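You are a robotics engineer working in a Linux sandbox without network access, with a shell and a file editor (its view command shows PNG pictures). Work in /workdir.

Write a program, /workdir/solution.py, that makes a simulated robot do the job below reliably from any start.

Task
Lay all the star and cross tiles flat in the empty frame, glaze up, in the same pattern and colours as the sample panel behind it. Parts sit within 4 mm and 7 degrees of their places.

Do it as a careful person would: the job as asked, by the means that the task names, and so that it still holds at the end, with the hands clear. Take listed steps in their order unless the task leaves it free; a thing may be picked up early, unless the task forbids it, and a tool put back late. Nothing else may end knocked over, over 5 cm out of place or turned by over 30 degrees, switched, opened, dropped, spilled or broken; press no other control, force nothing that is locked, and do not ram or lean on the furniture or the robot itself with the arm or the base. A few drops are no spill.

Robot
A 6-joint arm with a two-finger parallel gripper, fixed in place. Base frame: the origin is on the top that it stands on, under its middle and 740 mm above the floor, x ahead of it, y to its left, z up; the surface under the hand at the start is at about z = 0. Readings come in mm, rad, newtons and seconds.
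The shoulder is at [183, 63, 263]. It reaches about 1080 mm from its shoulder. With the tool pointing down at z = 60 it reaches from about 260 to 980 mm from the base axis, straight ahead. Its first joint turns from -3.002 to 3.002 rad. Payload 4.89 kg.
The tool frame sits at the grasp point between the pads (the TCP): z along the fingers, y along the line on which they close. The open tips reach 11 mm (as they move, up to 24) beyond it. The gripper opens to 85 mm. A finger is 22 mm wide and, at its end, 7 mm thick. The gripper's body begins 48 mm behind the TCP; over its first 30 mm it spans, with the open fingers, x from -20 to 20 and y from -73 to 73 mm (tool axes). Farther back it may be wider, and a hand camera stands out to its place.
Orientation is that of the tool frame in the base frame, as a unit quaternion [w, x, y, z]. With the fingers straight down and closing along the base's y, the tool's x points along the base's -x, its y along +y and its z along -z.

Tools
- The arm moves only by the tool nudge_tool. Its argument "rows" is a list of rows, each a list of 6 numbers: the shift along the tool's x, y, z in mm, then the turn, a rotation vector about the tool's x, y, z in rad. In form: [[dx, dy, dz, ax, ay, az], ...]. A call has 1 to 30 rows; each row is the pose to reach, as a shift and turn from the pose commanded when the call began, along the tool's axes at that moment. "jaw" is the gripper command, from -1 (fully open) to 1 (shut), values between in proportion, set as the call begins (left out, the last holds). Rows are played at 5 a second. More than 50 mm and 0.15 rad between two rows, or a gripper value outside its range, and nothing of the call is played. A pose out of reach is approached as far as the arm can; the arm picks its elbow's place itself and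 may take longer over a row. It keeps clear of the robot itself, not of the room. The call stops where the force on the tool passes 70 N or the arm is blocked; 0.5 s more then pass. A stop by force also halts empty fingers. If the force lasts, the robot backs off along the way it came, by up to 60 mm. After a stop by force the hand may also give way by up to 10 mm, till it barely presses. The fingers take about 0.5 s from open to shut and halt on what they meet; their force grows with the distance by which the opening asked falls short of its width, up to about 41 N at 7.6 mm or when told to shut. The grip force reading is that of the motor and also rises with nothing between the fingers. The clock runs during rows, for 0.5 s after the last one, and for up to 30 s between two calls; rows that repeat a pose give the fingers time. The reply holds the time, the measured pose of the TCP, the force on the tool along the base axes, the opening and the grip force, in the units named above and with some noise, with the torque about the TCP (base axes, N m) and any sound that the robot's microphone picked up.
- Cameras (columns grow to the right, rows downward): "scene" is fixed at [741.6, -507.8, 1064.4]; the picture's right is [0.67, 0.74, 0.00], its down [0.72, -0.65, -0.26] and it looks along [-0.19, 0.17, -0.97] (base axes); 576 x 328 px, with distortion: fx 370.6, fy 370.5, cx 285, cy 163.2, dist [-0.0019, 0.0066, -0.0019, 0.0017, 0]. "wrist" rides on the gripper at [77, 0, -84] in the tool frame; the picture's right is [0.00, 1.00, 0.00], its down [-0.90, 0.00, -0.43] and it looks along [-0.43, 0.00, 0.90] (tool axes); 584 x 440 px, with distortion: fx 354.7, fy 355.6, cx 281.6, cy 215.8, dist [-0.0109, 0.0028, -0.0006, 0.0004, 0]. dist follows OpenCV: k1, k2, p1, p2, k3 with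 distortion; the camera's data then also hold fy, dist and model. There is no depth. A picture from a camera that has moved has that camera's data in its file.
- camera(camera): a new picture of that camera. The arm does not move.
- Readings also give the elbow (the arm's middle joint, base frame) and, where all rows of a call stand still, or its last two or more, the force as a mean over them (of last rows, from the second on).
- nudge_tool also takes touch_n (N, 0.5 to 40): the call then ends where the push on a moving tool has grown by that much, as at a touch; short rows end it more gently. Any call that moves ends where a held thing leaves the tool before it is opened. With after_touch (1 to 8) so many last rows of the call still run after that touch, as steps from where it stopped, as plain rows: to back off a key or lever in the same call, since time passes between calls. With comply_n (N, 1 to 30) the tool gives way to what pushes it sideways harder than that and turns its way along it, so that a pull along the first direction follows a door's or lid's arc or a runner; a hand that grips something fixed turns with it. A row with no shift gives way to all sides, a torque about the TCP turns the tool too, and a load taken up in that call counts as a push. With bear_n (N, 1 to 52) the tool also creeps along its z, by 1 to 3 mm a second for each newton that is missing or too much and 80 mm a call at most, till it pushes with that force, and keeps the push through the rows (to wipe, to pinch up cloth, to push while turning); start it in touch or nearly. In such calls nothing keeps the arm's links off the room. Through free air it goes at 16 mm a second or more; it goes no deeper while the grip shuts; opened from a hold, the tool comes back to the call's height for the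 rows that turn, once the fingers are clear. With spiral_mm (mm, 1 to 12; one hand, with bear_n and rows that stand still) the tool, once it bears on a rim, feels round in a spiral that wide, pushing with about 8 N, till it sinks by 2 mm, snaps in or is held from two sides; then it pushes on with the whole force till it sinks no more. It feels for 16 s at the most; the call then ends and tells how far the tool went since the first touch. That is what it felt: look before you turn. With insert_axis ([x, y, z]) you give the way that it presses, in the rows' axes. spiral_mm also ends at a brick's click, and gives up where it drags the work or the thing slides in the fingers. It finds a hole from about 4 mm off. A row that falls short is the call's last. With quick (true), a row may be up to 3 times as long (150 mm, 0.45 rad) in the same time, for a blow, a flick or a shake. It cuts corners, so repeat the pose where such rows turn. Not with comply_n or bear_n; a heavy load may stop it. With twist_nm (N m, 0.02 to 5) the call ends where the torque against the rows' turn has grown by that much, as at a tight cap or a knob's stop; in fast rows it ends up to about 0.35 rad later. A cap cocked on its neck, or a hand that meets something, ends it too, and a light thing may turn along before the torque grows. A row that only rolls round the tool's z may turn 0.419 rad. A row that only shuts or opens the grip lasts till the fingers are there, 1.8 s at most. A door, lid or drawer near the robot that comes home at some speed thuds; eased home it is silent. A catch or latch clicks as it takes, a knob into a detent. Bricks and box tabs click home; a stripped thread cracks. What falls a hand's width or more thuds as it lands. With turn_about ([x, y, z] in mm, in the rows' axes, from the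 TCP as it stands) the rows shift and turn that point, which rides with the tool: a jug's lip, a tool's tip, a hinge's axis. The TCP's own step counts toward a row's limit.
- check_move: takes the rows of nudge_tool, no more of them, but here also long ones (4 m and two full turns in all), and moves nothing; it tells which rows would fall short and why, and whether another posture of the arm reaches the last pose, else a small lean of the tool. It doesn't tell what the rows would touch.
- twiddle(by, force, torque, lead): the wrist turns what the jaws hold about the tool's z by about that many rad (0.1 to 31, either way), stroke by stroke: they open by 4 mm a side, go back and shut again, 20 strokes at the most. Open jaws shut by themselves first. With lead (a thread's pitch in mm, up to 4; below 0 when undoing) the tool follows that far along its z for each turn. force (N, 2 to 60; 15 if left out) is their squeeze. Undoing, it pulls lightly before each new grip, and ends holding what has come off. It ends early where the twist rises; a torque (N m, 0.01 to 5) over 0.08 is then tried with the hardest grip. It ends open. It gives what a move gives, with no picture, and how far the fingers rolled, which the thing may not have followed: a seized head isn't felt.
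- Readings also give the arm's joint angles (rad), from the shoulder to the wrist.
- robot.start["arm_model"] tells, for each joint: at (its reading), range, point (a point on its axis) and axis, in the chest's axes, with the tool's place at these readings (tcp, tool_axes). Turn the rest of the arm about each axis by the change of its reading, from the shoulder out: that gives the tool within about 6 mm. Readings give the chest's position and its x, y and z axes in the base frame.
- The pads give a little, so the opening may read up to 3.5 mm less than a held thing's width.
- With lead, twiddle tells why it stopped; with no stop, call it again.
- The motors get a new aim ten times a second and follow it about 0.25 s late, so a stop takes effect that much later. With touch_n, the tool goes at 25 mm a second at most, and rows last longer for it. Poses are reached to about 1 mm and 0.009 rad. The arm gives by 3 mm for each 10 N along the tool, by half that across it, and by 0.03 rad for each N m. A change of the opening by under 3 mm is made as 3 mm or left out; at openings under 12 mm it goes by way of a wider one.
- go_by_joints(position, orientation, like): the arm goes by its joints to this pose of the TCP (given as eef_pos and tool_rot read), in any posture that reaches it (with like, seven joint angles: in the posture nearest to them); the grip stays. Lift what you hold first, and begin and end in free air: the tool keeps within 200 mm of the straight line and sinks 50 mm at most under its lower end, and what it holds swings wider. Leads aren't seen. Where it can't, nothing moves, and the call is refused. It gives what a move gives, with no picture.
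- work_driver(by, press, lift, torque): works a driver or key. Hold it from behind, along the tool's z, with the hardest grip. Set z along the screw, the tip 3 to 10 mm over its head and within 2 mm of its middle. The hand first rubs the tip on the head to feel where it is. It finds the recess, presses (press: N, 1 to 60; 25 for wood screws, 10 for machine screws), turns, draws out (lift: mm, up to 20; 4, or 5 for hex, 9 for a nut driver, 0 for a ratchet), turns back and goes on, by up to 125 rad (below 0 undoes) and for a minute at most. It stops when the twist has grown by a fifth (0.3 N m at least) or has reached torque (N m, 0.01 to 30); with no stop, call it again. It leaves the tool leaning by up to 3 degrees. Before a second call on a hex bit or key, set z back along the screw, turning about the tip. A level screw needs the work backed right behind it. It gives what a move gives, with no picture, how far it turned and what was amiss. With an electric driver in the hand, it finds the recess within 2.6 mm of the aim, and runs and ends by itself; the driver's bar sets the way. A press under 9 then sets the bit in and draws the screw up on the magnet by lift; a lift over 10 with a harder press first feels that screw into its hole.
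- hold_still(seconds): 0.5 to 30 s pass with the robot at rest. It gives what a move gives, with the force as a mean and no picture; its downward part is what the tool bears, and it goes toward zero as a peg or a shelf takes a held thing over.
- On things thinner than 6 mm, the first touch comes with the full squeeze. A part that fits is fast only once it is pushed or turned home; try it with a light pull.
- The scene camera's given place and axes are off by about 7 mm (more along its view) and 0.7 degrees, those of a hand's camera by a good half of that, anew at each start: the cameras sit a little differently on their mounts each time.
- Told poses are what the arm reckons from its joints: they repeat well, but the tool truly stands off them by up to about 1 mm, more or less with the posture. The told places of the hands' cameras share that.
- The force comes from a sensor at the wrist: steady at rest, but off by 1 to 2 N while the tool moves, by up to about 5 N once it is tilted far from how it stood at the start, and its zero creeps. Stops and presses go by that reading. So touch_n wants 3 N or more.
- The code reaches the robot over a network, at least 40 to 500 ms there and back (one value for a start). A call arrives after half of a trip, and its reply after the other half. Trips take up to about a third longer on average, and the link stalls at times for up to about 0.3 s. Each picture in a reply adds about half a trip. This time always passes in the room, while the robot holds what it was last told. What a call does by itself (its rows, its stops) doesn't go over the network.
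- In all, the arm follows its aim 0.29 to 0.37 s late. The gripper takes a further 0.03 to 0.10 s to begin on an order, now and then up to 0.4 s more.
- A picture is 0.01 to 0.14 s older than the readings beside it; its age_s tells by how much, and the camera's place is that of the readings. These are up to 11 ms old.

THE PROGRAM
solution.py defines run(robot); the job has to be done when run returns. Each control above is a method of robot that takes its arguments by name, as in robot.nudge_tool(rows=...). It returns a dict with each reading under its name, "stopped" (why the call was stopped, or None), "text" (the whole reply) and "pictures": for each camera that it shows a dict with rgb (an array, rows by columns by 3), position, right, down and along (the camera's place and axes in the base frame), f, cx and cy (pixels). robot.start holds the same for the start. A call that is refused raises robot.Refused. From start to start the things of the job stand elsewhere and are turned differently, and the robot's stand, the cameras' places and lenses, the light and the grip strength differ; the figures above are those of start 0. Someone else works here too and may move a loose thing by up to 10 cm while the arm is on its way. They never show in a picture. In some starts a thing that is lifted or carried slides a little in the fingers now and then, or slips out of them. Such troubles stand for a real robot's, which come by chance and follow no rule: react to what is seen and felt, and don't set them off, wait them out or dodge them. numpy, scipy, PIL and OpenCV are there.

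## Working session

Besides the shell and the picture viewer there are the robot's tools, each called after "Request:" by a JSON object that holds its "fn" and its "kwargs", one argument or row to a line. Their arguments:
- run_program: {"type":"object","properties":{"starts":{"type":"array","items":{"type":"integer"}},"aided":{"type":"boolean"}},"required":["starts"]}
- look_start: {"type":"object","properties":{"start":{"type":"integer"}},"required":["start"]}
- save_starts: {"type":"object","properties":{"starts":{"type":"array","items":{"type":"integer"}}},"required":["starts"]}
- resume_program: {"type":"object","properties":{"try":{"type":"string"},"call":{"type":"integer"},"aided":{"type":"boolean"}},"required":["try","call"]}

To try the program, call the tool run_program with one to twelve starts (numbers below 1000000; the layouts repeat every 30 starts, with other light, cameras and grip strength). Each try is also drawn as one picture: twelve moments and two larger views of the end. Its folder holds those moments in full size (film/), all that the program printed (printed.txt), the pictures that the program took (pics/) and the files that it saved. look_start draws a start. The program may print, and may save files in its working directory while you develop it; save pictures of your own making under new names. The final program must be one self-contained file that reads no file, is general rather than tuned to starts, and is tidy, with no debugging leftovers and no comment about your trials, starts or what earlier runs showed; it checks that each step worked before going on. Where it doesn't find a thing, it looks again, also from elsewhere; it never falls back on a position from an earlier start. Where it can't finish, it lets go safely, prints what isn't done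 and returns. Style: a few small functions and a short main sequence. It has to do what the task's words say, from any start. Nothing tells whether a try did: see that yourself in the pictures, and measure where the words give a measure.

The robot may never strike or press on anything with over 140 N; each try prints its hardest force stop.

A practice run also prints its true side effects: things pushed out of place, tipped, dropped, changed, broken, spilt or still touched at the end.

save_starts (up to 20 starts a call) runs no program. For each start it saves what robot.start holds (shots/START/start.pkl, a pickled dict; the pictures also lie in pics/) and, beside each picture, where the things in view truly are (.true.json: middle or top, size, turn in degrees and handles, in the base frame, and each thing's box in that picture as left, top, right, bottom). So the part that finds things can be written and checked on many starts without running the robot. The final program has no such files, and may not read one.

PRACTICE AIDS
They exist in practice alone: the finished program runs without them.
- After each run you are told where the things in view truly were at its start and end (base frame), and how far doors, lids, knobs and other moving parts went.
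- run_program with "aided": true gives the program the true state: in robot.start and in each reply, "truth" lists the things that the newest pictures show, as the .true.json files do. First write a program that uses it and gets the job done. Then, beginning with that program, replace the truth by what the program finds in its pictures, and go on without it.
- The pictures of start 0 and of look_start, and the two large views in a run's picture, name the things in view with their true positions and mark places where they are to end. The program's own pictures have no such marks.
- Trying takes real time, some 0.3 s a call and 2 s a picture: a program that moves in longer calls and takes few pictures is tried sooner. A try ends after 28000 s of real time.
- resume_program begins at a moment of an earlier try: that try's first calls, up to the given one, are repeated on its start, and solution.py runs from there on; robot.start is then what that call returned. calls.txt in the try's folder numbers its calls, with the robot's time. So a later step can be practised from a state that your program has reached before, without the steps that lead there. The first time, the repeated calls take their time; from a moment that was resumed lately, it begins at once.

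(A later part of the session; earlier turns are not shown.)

```bash
cd /workdir && cat src/p4_job.py
```

```text
# ---------------------------------------------------------------- the table as last seen

def turns_of(tile):
    """The poses in which a tile looks the same."""
    count = SYMMETRY[tile.kind]
    return [tile.pose @ level(yaw=2 * np.pi * k / count) for k in range(count)]


def lies_flat(tile):
    return tile.pose[2, 2] > np.cos(0.01) and min(abs(tile.pose[2, 3] - z) for z in (THICK, LAID)) < 0.5


def overlap(a, b):
    """The share of tile a that lies over or under tile b."""
    edges = tile_edges(a.kind)
    inner = apply(a.pose, edges.points - 3 * edges.normals)[::3]
    return (distance_outside(outline_of(b)[:, :2], inner) < 0).mean() if spread(a.pose, b.pose) < 100 else 0.0


def same_spot(a, b):
    return norm((middle_of(a) - middle_of(b))[:2]) < 30


def height_over(a, b):
    return middle_of(a)[2] - middle_of(b)[2]


class Bench:
    """Where the frame and the tiles are, and which tile belongs where."""

    def __init__(self, frame):
        self.frame, self.sample, self.pattern, self.tiles = frame, None, [], []
        self.doubted = False    # whether something went amiss in the frame since it was last measured

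    def place(self, index):
        kind, local = self.pattern[index]
        return Tile(kind, raised(self.frame @ local, LAID))

    def in_frame(self, point, margin=0.0):
        return bool((abs(apply(inv(self.frame), point)[:2]) < OUTSIDE[2] + margin).all())

    def laid(self):
        return [t for t in self.tiles if self.in_frame(middle_of(t))]

    def laid_in_frame_axes(self):
        return [Tile(t.kind, inv(self.frame) @ t.pose) for t in self.laid()]

    def move_frame(self, frame):
        shift = frame @ inv(self.frame)
        self.tiles = [Tile(t.kind, shift @ t.pose) if self.in_frame(middle_of(t)) else t for t in self.tiles]
        self.frame = frame

    def offset(self, tile, index):
        """How far a tile is from a place of the pattern: (distance, angle)."""
        if tile.kind != self.pattern[index].kind:
            return np.inf, np.inf
        place = self.place(index)
        angle = min(norm(difference(T, tile.pose)[3:]) for T in turns_of(place))
        return norm(middle_of(tile) - middle_of(place)), angle

    def seated(self, share):
        """The tiles that lie within this share of the tolerance round a place, by place."""
        return {k: t for t in self.laid() for k in range(len(self.pattern))
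                if (np.array(self.offset(t, k)) < share * np.array(TOLERANCE)).all()}

    def done(self):
        """The tiles that are well seated and don't crowd a place that is still empty, by place."""
        seated = self.seated(0.75)
        holes = [outline_of(self.place(k)) for k in range(len(self.pattern)) if k not in seated]
        return {k: t for k, t in seated.items() if all(gap_between(outline_of(t), hole) > -0.4 for hole in holes)}

    def spare_tiles(self):
        done = self.done().values()
        return [t for t in self.tiles if not any(t is other for other in done)]

    def missing(self):
        return Counter(place.kind for place in self.pattern) - Counter(tile.kind for tile in self.tiles)

    def forget(self, tile):
        self.tiles = [t for t in self.tiles if t is not tile]

    def solids(self, near, but=None):
        """(outline, height) of what stands near a point."""
        (a, b), (c, d) = INSIDE[2], OUTSIDE[2]
        rails = [rectangle(c, (d - b) / 2) + [0, s * (b + d) / 2] for s in (-1, 1)]
        rails += [rectangle((c - a) / 2, d) + [s * (a + c) / 2, 0] for s in (-1, 1)]
        parts = [(INSIDE, FLOOR)] + [(rail, RIM) for rail in rails] if self.in_frame(near, 90) else []
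        return ([(turned(part, heading(self.frame)) + self.frame[:2, 3], z) for part, z in parts]
                + [(turned(FOOT, heading(self.sample)) + self.sample[:2, 3], FOOT_TOP)]
                + [footprint(t) for t in self.tiles if t is not but and norm((middle_of(t) - near)[:2]) < 125])

    def snug(self, index):
        """A place of the pattern, shifted a little where that keeps it clear of its neighbours."""
        place = self.place(index)
        outline = outline_of(place)
        others = [other for other, top in self.solids(middle_of(place))
                  if top > FLOOR and gap_between(other, outline) < 4]

        def merit(shift):
            return min([1.3] + [gap_between(other, outline + shift) for other in others]) - 0.2 * norm(shift)

        steps = np.linspace(-1.6, 1.6, 9)
        return Tile(place.kind, pose(max(((x, y, 0) for x in steps for y in steps), key=merit)) @ place.pose)

    def refine(self, views, tile, reaches=(5, 3, 2, 1, 1)):
        """Fits a tile to the views, as lying flat on table or bed unless it clearly doesn't."""
        free, quality = fit_tile(views, tile, FREE, reaches)
        fits, eye, seen = [(quality - 0.12, free, quality)], views[0].eye, middle_of(free)
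        for height in (THICK, LAID):
            middle = eye + (seen - eye) * (height - eye[2]) / (seen[2] - eye[2])
            if self.in_frame(middle, -15) if height == LAID else not self.in_frame(middle):
                T = level(*middle, heading(free.pose)) @ level(*-OUTLINE[tile.kind].mean(0))
                flat, quality = fit_tile(views, Tile(tile.kind, T), FLAT, (2, 1, 1))
                fits.append((quality, flat, quality))
        return max(fits, key=lambda option: option[0])[1:]

    def shown(self, view, tile):
        """Whether a view would show a tile well enough to judge it."""
        distance = norm(view.eye - middle_of(tile))
        covered = any(height_over(t, tile) > 4 and overlap(tile, t) > 0.1 for t in self.tiles)
        return (distance < 480 and view.eye[2] > 0.6 * distance and in_full_view(view, tile, 0.85)
                and not covered and not fallen(tile))

    def recheck(self, views):
        """Follows the known tiles and forgets those that are gone; True if any was.

        A single view from afar only tells whether a tile is still there.
        """
        kept = []
        for tile in self.tiles:
            showing, quality = [view for view in views if self.shown(view, tile)], 1.0
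            if len(showing) == 1 and norm(showing[0].eye - middle_of(tile)) > 240:
                seen, quality = fit_tile(showing, tile, FLAT, (4, 2, 1, 1))
                showing = showing if quality < 0.6 or spread(seen.pose, tile.pose) > 3.5 else []
            if showing:
                tile, quality = self.refine(showing, tile, (4, 2, 1, 1))
            kept += [tile] * int(quality > 0.55)
        gone, self.tiles = len(kept) < len(self.tiles), kept
        return gone

    def unexplained(self, view, bodies):
        """A view with the known tiles and the sample painted over; with bodies, also their sides and all wood."""
        rest = deepcopy(view)
        rest.erase([apply(self.sample, lifted(OUTSIDE))])
        for tile in self.tiles:
            if not self.shown(view, tile) or fit_tile([view], tile, FLAT, (3, 1))[1] > 0.85:
                rest.erase(faces_of(tile) if bodies else [outline_of(tile)])
        if bodies:
            wood = browns(cv2.blur(view.rgb, (3, 3)))[0]
            rest.erase([apply(beneath(self.sample), lifted(FOOT, z)) for z in (0, FOOT_TOP / 2, FOOT_TOP)])
            rest.erase([apply(self.frame, lifted(OUTSIDE, z)) for z in (0, RIM / 2, RIM)], wood)
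        return rest

    def discover(self, view, centre, half):
        """Looks in a view for the tiles that are missing; from close by, also for fallen ones.

        A part of a cross looks like a smaller tile, so all crosses are tried and the largest that fits wins.
        """
        missing, close = list(self.missing()), norm(view.eye - centre) < 320
        if not missing:
            return
        kinds = missing + [kind for kind in CROSSES if kind not in missing and set(missing) & set(CROSSES)]
        rest, bare = self.unexplained(view, False), self.unexplained(view, True)
        down = [t for t in spot_fallen(bare, centre, half, missing) if likeness(bare, t) > 0.7] if close else []
        fits = [self.refine([rest], rough) for height in (THICK, LAID + THICK / 2)
                for rough in spot_tiles(rest, centre, half, height, kinds, 0.3 if close else 0.5)]
        fits.sort(key=lambda f: -f[1] ** 2 * len(tile_edges(f[0].kind).points) ** 0.3 * (1 + 0.2 * lies_flat(f[0])))
        for tile, _ in fits:
            if self.plausible(rest, tile) and (lies_flat(tile) or not any(same_spot(tile, t) for t in down)):
                rest.erase([outline_of(tile)])
                down = [t for t in down if not same_spot(tile, t)]
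                if in_full_view(view, tile) and self.missing()[tile.kind]:
                    self.tiles.append(tile)
        for tile in down:
            if in_full_view(view, tile) and self.missing()[tile.kind]:
                self.tiles.append(tile)

    def plausible(self, view, tile):
        """Whether a view bears a tile out, at a place where one can lie."""
        middle = middle_of(tile)
        return (fit_tile([view], tile, STEADY, (1,))[1] > (0.7 if lies_flat(tile) else 0.62)
                and (lies_flat(tile) or (THICK - 3 < middle[2] < LAID + 30 and norm(view.eye - middle) < 320))
                and (tile.kind not in STARS or glaze_of(view, tile.pose) == tile.kind) and not fallen(tile)
                and not any(abs(height_over(tile, t)) < 4 and overlap(tile, t) > 0.2 for t in self.tiles))

    def track_frame(self, view):
        """Follows the frame; False where the view doesn't show it as expected."""
        frame, quality = fit_frame(view, self.frame, self.laid_in_frame_axes(), STEADY, (4, 2, 1, 1))
        if quality > 0.48:
            self.move_frame(frame)
        return quality > 0.48


# ---------------------------------------------------------------- taking stock

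def glimpse_frame(arm):
    """Rough poses of the frame from either camera, turning the hand on the spot for further looks."""
    pictures = list(arm.robot.start["pictures"].values())
    for roll in (None, -1.5, 0.0, 1.5, 2.8, -2.8):
        if roll is not None:
            goal = raised(arm.tool, max(0, 330 - arm.tool[2, 3])) @ level(yaw=roll - roll_of(arm.tool[None])[0])
            arm.travel(goal, 330)
            pictures = [arm.robot.camera(camera=name)["pictures"][name] for name in ("scene", "wrist")]
        score, frame = max((spot_frame(View(picture)) for picture in pictures), key=lambda match: match[0])
        if score > 0.55:
            yield frame


def sample_guesses(frame):
    """The sample leans behind one of the frame's long sides."""
    return [frame @ level(yaw=yaw) @ pose((0, 310, 130), (62 * DEG, 0, 0)) for yaw in (0, np.pi)]


# Views of the frame: the hand's turn, the distance, the lean of the line of sight, and its offset to the side.
ALL_ROUND = [(2.2, 350, 0.1, 80), (0.8, 230, 0.5, 0), (-0.8, 340, 0.0, -80), (-2.2, 210, 0.4, 0)]


def find_frame(arm):
    """Finds the frame and, from views all round it, how the wrist camera sits on its mount."""
    for frame in glimpse_frame(arm):
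        arm.panels, arm.hub = sample_guesses(frame), frame[:3, 3]
        outward, way = np.arctan2(frame[1, 3], frame[0, 3]) - 0.25, -np.sign(roll_of(arm.tool[None])[0] + 1e-9)
        views = []
        for turn, distance, lean, aside in ALL_ROUND:
            facing = level(*frame[:3, 3], outward + way * turn)
            view = arm.aim(apply(facing, (0, aside, 0)), distance, facing[:3, :3] @ (lean, 0, -1),
                           heading(facing) + np.array([-0.3, 0, 0.3]))
            if view is not None and not views:
                score, nearer = spot_frame(view, frame[:3, 3], 350)
                frame = nearer if score > 0.55 else frame
            views += [view] * (view is not None)
        if len(views) >= 3:
            mount, frame, quality = calibrate(views, frame)
            if quality > 0.85:
                arm.mount = mount
                return frame
    raise Stuck("the empty frame wasn't found")


def keep_frame(arm, bench, view):
    """True if the frame is where it was.  Where a view doesn't show that, looks for it from higher up."""
    if bench.track_frame(view):
        return True
    for distance, lean in ((400, 0), (360, 0.4), (360, -0.4)):
        view = arm.aim(bench.frame[:3, 3], distance, bench.frame[:3, :3] @ (lean, 0, -1))
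        for rough in (bench.frame, spot_frame(view, bench.frame[:3, 3], 350, False)[1]) if view else ():
            rough = rough @ level(yaw=np.pi * (rough[:3, 0] @ bench.frame[:3, 0] < 0))
            frame, quality = fit_frame(view, rough, bench.laid_in_frame_axes(), FLAT, (8, 4, 2, 1, 1))
            if quality > 0.7:
                moved = norm(difference(bench.frame, frame) * [1, 1, 1, 150, 150, 150])
                bench.move_frame(frame)
                return moved < 1.5
    raise Stuck("the frame is no longer to be seen")


def read_sample(arm, bench):
    """Finds the sample panel and takes the pattern from it."""
    guesses = sample_guesses(bench.frame)
    scene = View(arm.robot.start["pictures"]["scene"])
    guesses.sort(key=lambda guess: -np.ptp(scene.plan(guess, 100, 5)[0], axis=2).mean())
    for distance, aside in ((340, 0), (400, 0.3), (400, -0.3)):
        for guess in guesses:
            view = arm.aim(guess[:3, 3], distance, guess[:3, :3] @ [aside, -0.2, -1],
                           heading(guess) + np.array([60, 75, 90, 105, 120]) * DEG)
            panel = view and spot_panel(view, guess)
            if panel is None:
                continue
            colours = [glaze_of(view, panel @ place) for place in STAR_PLACES]
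            if None not in colours:
                if (panel[:3, 3] - bench.frame[:3, 3]) @ bench.frame[:3, 1] < 0:
                    bench.frame = bench.frame @ level(yaw=np.pi)
                arm.panels, bench.sample = [panel], panel
                bench.pattern = CROSS_PLACES + [Tile(*star) for star in zip(colours, STAR_PLACES)]
                return
    raise Stuck("the sample panel wasn't found")


def observe(arm, bench, view, centre, half):
    """Brings the record up to date with a view; False where that had to be broken off."""
    if view is None or (bench.in_frame(centre) and not keep_frame(arm, bench, view)):
        return False
    bench.discover(view, centre, half)
    if bench.recheck([view]):
        bench.discover(view, centre, half)
    return True


# Points of the table round the frame, in its axes, the likeliest first.
ROUND = [(300, 190), (300, -90), (0, 170), (-290, 160), (-290, -90), (0, -230), (280, -260),
         (450, 50), (280, 330), (-280, 320), (-420, 30), (-250, -260)]


def survey(arm, bench):
    """Looks round the table, then closely where the scene camera hints at a tile, in the frame and all round,
    till every tile of the pattern has been seen."""
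    points = list(apply(bench.frame, lifted([(-70, 0), (70, 0)] + ROUND, THICK)))
    for point in points[2:]:
        if bench.missing():
            observe(arm, bench, arm.aim(point, 360), point, 300)
< truncated lines 300-499 >
... np.arange(0, 360, 45) * DEG]
    return (70 - gap) / 3 + 2 * np.median(room_cost(arm, hands, HOVER)) + abs(spread(spot, here) - 80) / 100


def set_aside(arm, bench, held, rests, hold=None):
    """Puts the held tile down on a free spot of the table round the frame, resting in one of these ways.

    Where a hold is given (a tool pose in the tile's axes), the arm should have room to take it up again by that.
    """
    here = arm.tool @ held.pose
    spots = [bench.frame @ level(x, y) for x in range(-330, 331, 30) for y in range(-230, 171, 30)]
    spots = sorted(((spot_cost(arm, bench, T, here), T) for T in spots), key=lambda spot: spot[0])[:40]
    costs, targets = zip(*((cost, T @ level(yaw=yaw) @ rest)
                           for (cost, T), yaw, rest in product(spots, np.arange(0, 360, 30) * DEG, rests)))
    later = 0 if hold is None else np.minimum(room_cost(arm, np.array(targets) @ hold, HOVER), 40)
    landing = best_landing(arm, bench, held, targets, np.array(costs) + later)
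    if landing is not None and carry(arm, bench, held, landing[0]):
        arm.lower(landing[1], 1.5)
    elif arm.holds():
        arm.sink()
    if arm.holds():
        let_go(arm, bench, held, 14)


# ---------------------------------------------------------------- freeing a tile that no grip fits

def slide(arm, bench, tile, goal, tries):
    """Slides a tile to a pose under the shut fingertips, or under their lower edge where the hand must slant."""
    spots, others = {(grip.x, grip.y) for grip in GRIPS[tile.kind]}, bench.solids(middle_of(tile), tile)
    tools = [tile.pose @ level(*spot) @ hand_pose(yaw * DEG, tilt) @ level(11 * np.sign(tilt), 0, -tip_reach(0))
             for spot, yaw, tilt in product(spots, range(0, 360, 30), [0, *TILTS])]
    costs = room_cost(arm, tools, HOVER) + [30 * slope(T) + max(3 - finger_gap(T, [0], others), 0) for T in tools]
    usable = [tools[k] for k in np.argsort(costs) if costs[k] < np.inf]
    for tool in (usable[tries:] + usable[:tries])[:4]:
        if arm.travel(raised(tool, HOVER), 100):
            arm.grip()
            if arm.settle(raised(tool, 12), 1.2):
                arm.lower(raised(tool, -2), 1.5)
                stroke = path(arm.tool, goal @ inv(tile.pose) @ arm.tool, 3, 0.05)
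                arm.follow([arm.tool] * 5 + stroke, bear_n=6, insert_axis=(-arm.tool[2, :3]).tolist())
                bench.forget(tile)
            arm.rise(HOVER)
            return


def way_out(arm, bench, tile):
    """The straight shift that leaves a tile, and an upright hand over it, the most room."""
    outline, low = outline_of(tile), body_of(tile)[:, 2].min()
    others = [other for other, top in bench.solids(middle_of(tile), tile) if top > low + 2]

    def room(shift):
        return min([14] + [gap_between(other, outline + shift) for other in others])

    least, shifts = min(room(0), 0) - 0.5, [np.zeros(3)]
    for way in lifted(circle(24)):
        shifts += takewhile(lambda shift: room(shift) > least, np.outer(range(4, 49, 4), way))
    x, y, _ = middle_of(tile)
    hands = [pose(shift) @ level(x, y, CRUISE) @ hand_pose(np.arctan2(y, x)) for shift in shifts]
    merits = 0.2 * np.minimum(clearance(hands, arm.panels), 30) + [room(shift) - 0.05 * norm(shift) for shift in shifts]
    return shifts[np.argmax(merits)]


def take_neighbour(arm, bench, tile):
    """Sets aside a neighbour of a tile, if possible one that alone keeps the fingers from it."""
    options = []
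    for other in bench.tiles:
        if other is not tile and not fallen(other) and gap_between(outline_of(other), outline_of(tile)) < 12:
            plans, without = plan_grips(arm, bench, other, other), copy(bench)
            without.forget(other)
            if plans:
                options.append((plans[0].cost + 100 * (not plan_grips(arm, without, tile, tile)), other, plans))
    _, other, plans = min(options, key=lambda option: option[0], default=(0, None, []))
    if grasp(arm, plans, 0):
        bench.forget(other)
        set_aside(arm, bench, Tile(other.kind, inv(arm.tool) @ other.pose), [resting(other.kind).pose])


def make_room(arm, bench, tile, tries):
    shift = way_out(arm, bench, tile)
    if shift.any() and tries % 2 == 0:
        slide(arm, bench, tile, pose(shift) @ tile.pose, tries)
    else:
        take_neighbour(arm, bench, tile)


# ---------------------------------------------------------------- righting a fallen tile

def measure_fallen(arm, bench, tile):
    """A fallen tile as seen from two sides, or None if it isn't there."""
    point, across = body_of(tile).mean(0), tile.pose[:3, 2 if slope(tile.pose) > 0.8 else 0]
    views = [arm.aim(point, 210, lean * across - [0, 0, 1]) for lean in (0.4, -0.4)]
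    views = [bench.unexplained(view, True) for view in views if view is not None]
    roughs = [t for view in views for t in spot_fallen(view, point, 70, [tile.kind]) if same_spot(t, tile)]
    fits = [fit_fallen(views, t, ground) for t in roughs for ground in (FLOOR * bench.in_frame(point), None)]
    fits = [(t, score) for t, score in fits if score > 0.65 and fallen(t) and -5 < body_of(t)[:, 2].min() < LAID + 8]
    return max(fits, key=lambda option: option[1], default=(None, 0))[0]


def crest_of(tile):
    """A spot on the glaze near the top of a standing tile, with x pointing at its back."""
    outline, away = outline_of(tile), np.arctan2(-tile.pose[1, 2], -tile.pose[0, 2])
    top = outline[:, 2].max()
    return level(*outline[outline[:, 2] > top - 12, :2].mean(0), top - 10, away)


def can_topple(bench, tile):
    """Whether a standing tile has room to come down on its back."""
    outline, low = outline_of(tile), body_of(tile)[:, 2].min()
    down = outline + np.outer(outline[:, 2] - low + THICK, crest_of(tile)[:3, 0])
    return all(gap_between(other, down) > 0 for other, top in bench.solids(middle_of(tile)) if top > low + 4)


def move_standing(arm, bench, tile):
    """Pinches a standing tile by its faces and stands it on a free spot."""
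    crest, solids = crest_of(tile), bench.solids(middle_of(tile))
    tools = [crest @ level(THICK / 2, 0, tip_reach(THICK)) @ hand_pose(yaw * DEG) for yaw in (-90, 90)]
    plans = [Plan(cost, tool, THICK, 2 * THICK, False) for cost, tool in zip(room_cost(arm, tools, HOVER), tools)
             if cost < np.inf and finger_gap(tool, (THICK, 2 * THICK), solids) > 1]
    if grasp(arm, sorted(plans, key=lambda plan: plan.cost), 0):
        rest = resting(tile.kind, 90, np.arctan2(-tile.pose[2, 1], -tile.pose[2, 0]) / DEG)
        set_aside(arm, bench, Tile(tile.kind, inv(arm.tool) @ crest @ inv(crest_of(rest)) @ rest.pose), [rest.pose])
        arm.rise(HOVER)


def topple(arm, bench, tile, tries):
    """Pushes a standing tile over onto its back with the shut fingers, rising as it tips."""
    face, solids, options = crest_of(tile), bench.solids(middle_of(tile)), []
    for quarter, tilt in product(range(4), [0, *TILTS]):
        hand = hand_pose(quarter * np.pi / 2, tilt) @ level(z=-tip_reach(0))
        start, end = face @ level(-21, 0, -3) @ hand, face @ level(21, 0, 6) @ hand
        tight = max(4 - min(finger_gap(T, [0], solids) for T in (start, end)), 0)
        options.append((room_cost(arm, [start, end], HOVER).max() + 8 * abs(tilt) + 3 * tight, start, end))
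    options = sorted((option for option in options if option[0] < np.inf), key=lambda option: option[0])
    for _, start, end in (options[tries:] + options[:tries])[:6]:
        if arm.travel(raised(start, HOVER), 100) and arm.can_reach(start, end):
            arm.grip()
            if arm.lower(start, 1.5):
                arm.follow(path(arm.tool, end, 4), touch_n=5)
            arm.rise(HOVER)
            return


def stand_up(arm, bench, tile, tries):
    """Takes a tile that lies on its face with a slanted hand and sets it down on a side.

    Where there is no room for that, it only moves the tile to where there is.
    """
    mirror = (0.5 ** 0.5, 0.5 ** 0.5, 0) if tile.kind == "corner" else (0, 1, 0)
    twin = Tile(tile.kind, tile.pose @ pose((0, 0, -THICK), np.pi * np.array(mirror)))
    sides = [T for side in SIDES[tile.kind] for T in turns_of(resting(tile.kind, 90, side))]

    def sides_for(tool):
        """Those that can go down with the pads level and the camera on top of the hand."""
        rises = [(side @ inv(tile.pose) @ tool)[2] for side in sides]
        return [side for side, (x, y, z, _) in zip(sides, rises) if x > 0 and abs(y) < 0.1 and z < -0.42]

    plans = plan_grips(arm, bench, twin, twin)
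    plan = grasp(arm, [plan for plan in plans if sides_for(plan.tool) and tries % 2 == 0] + plans, tries // 2)
    if not plans:
        make_room(arm, bench, twin, tries)
    elif plan is not None:
        held = Tile(tile.kind, inv(arm.tool) @ tile.pose)
        if sides_for(plan.tool):
            set_aside(arm, bench, held, sides_for(plan.tool))
        else:
            tools = (twin.pose @ grip_pose(tile.kind, grip, tilt, DEEP) for tilt in TILTS for grip in GRIPS[tile.kind])
            hold = next(inv(tile.pose) @ tool for tool in tools if sides_for(tool))
            set_aside(arm, bench, held, [resting(tile.kind, 180).pose], hold)
        arm.rise(HOVER)


def turn_tile(arm, bench, tile, tries):
    """Brings a fallen tile a quarter turn nearer to lying glaze up, and looks what came of it."""
    missing, point = bench.missing(), middle_of(tile)
    bench.forget(tile)
    tile = measure_fallen(arm, bench, tile)
    if tile is not None:
        if slope(tile.pose) < 0.8:
            stand_up(arm, bench, tile, tries)
        elif can_topple(bench, tile) == (tries % 2 == 0):
            topple(arm, bench, tile, tries)
        else:
            move_standing(arm, bench, tile)
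        point = arm.tool[:3, 3]
    look_for(arm, bench, point, missing)


# ---------------------------------------------------------------- the job

MOST_MOVES = 80


def next_move(bench, tried):
    """(tile, place, tries so far) to go on with: fallen tiles, strays in the frame, crosses, and last stars."""
    moves, done = [], bench.done()
    for tile in bench.spare_tiles():
        tries = sum(t.kind == tile.kind and spread(t.pose, tile.pose) < 10 and fallen(t) == fallen(tile) for t in tried)
        stray = bench.in_frame(middle_of(tile), 10)
        for index in range(len(bench.pattern)) if tries < 5 else ():
            place = bench.place(index)
            if place.kind == tile.kind and index not in done:
                taken = any(t is not tile and overlap(place, t) > 0.1 for t in bench.tiles)
                distance = norm(middle_of(tile) - middle_of(place))
                rank = (tries // 3, not fallen(tile), taken, not stray, -round(middle_of(tile)[2] / 5) * stray,
                        tile.kind in STARS, tries // 2, round(spread(tile.pose, bench.frame)),
                        distance if stray else -distance)
                moves.append((rank, tile, index, tries))
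    return min(moves, key=lambda move: move[0])[1:] if moves else None


def look_at_place(arm, bench, index):
    """Backs off from a place and checks the tiles there."""
    point = middle_of(bench.place(index))
    above = level(*(point - 15 * arm.tool[:3, 0] - arm.tool[:3, 3])[:2], 85 - arm.tool[2, 3]) @ arm.tool
    observe(arm, bench, arm.look() if arm.travel(above) else arm.aim(point, 220), point, 150)


def bring(arm, bench, tile, index, plans, tries):
    """Picks a tile up and lays it in its place, or else on a spot from where it can be taken better."""
    plan = grasp(arm, plans, tries)
    if plan is None:
        return
    bench.forget(tile)
    held = Tile(tile.kind, inv(arm.tool) @ tile.pose)
    held = lay(arm, bench, held, index) if plan.direct else held
    if held is None:
        look_at_place(arm, bench, index)
    elif arm.holds():
        set_aside(arm, bench, held, [resting(held.kind).pose])
    bench.doubted |= plan.direct and index not in bench.done()


def move_tile(arm, bench, tile, index, tries):
    """One try at getting a tile nearer to its place, and a search if a tile was lost on the way."""
    missing, point, place = bench.missing(), middle_of(tile), bench.place(index)
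    tile = look_closely(arm, bench, tile, place)
    if tile is not None:
        plans = plan_grips(arm, bench, tile, place)
        home = min(turns_of(place), key=lambda T: norm(difference(T, tile.pose)[3:]))
        if plans:
            bring(arm, bench, tile, index, plans, tries)
        elif norm(difference(home, tile.pose) * [1, 1, 5, 30, 30, 30]) < 12:
            slide(arm, bench, tile, home, tries)
        else:
            make_room(arm, bench, tile, tries)
        point = arm.tool[:3, 3]
    look_for(arm, bench, point, missing)


def inspect(arm, bench):
    """Measures the tiles in the frame from two sides."""
    for _ in range(3):
        point = raised(bench.frame, LAID)[:3, 3]
        views = [arm.aim(point, 270, bench.frame[:3, :3] @ (lean, 0, -1)) for lean in (0.3, -0.3)]
        views = [view for view in views if view is not None]
        if views and keep_frame(arm, bench, views[-1]):
            bench.recheck(views)
            bench.doubted = False
            return
    raise Stuck("the frame can't be looked at")


def lay_panel(arm, bench):
    """Brings tile after tile to its place, till a last look shows nothing more that can be done."""
    tried, sought, inspected = [], None, False
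    while len(tried) < MOST_MOVES:
        if bench.doubted:
            inspect(arm, bench)
        if bench.missing() and bench.missing() != sought:
            survey(arm, bench)
            sought = bench.missing()
        move = next_move(bench, tried)
        if move is not None:
            tile, index, tries = move
            tried.append(tile)
            if fallen(tile):
                turn_tile(arm, bench, tile, tries)
            else:
                move_tile(arm, bench, tile, index, tries)
            inspected = False
        elif not inspected:
            inspect(arm, bench)
            sought, inspected = None, True
        else:
            return


def withdraw(arm):
    """Sets down whatever is still held and takes the hand clear."""
    if arm.holds():
        arm.sink()
        arm.rise(30, arm.opening + 8)
    if arm.tool[2, 3] < 120:
        arm.rise(140 - arm.tool[2, 3])


def report(bench):
    if bench is None or not bench.pattern:
        print("Not done: no tile was laid.")
        return
    seated = bench.seated(1)
    undone = [place.kind for k, place in enumerate(bench.pattern) if k not in seated]
    if undone:
        print("Not done: these tiles aren't in their places:", ", ".join(undone))
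    else:
        print("All tiles lie in the frame as in the sample.")


def run(robot):
    arm, bench = Arm(robot), None
    try:
        bench = Bench(find_frame(arm))
        read_sample(arm, bench)
        lay_panel(arm, bench)
    except (Stuck, robot.Refused) as reason:
        print("Stopped:", reason)
    withdraw(arm)
    report(bench)
```

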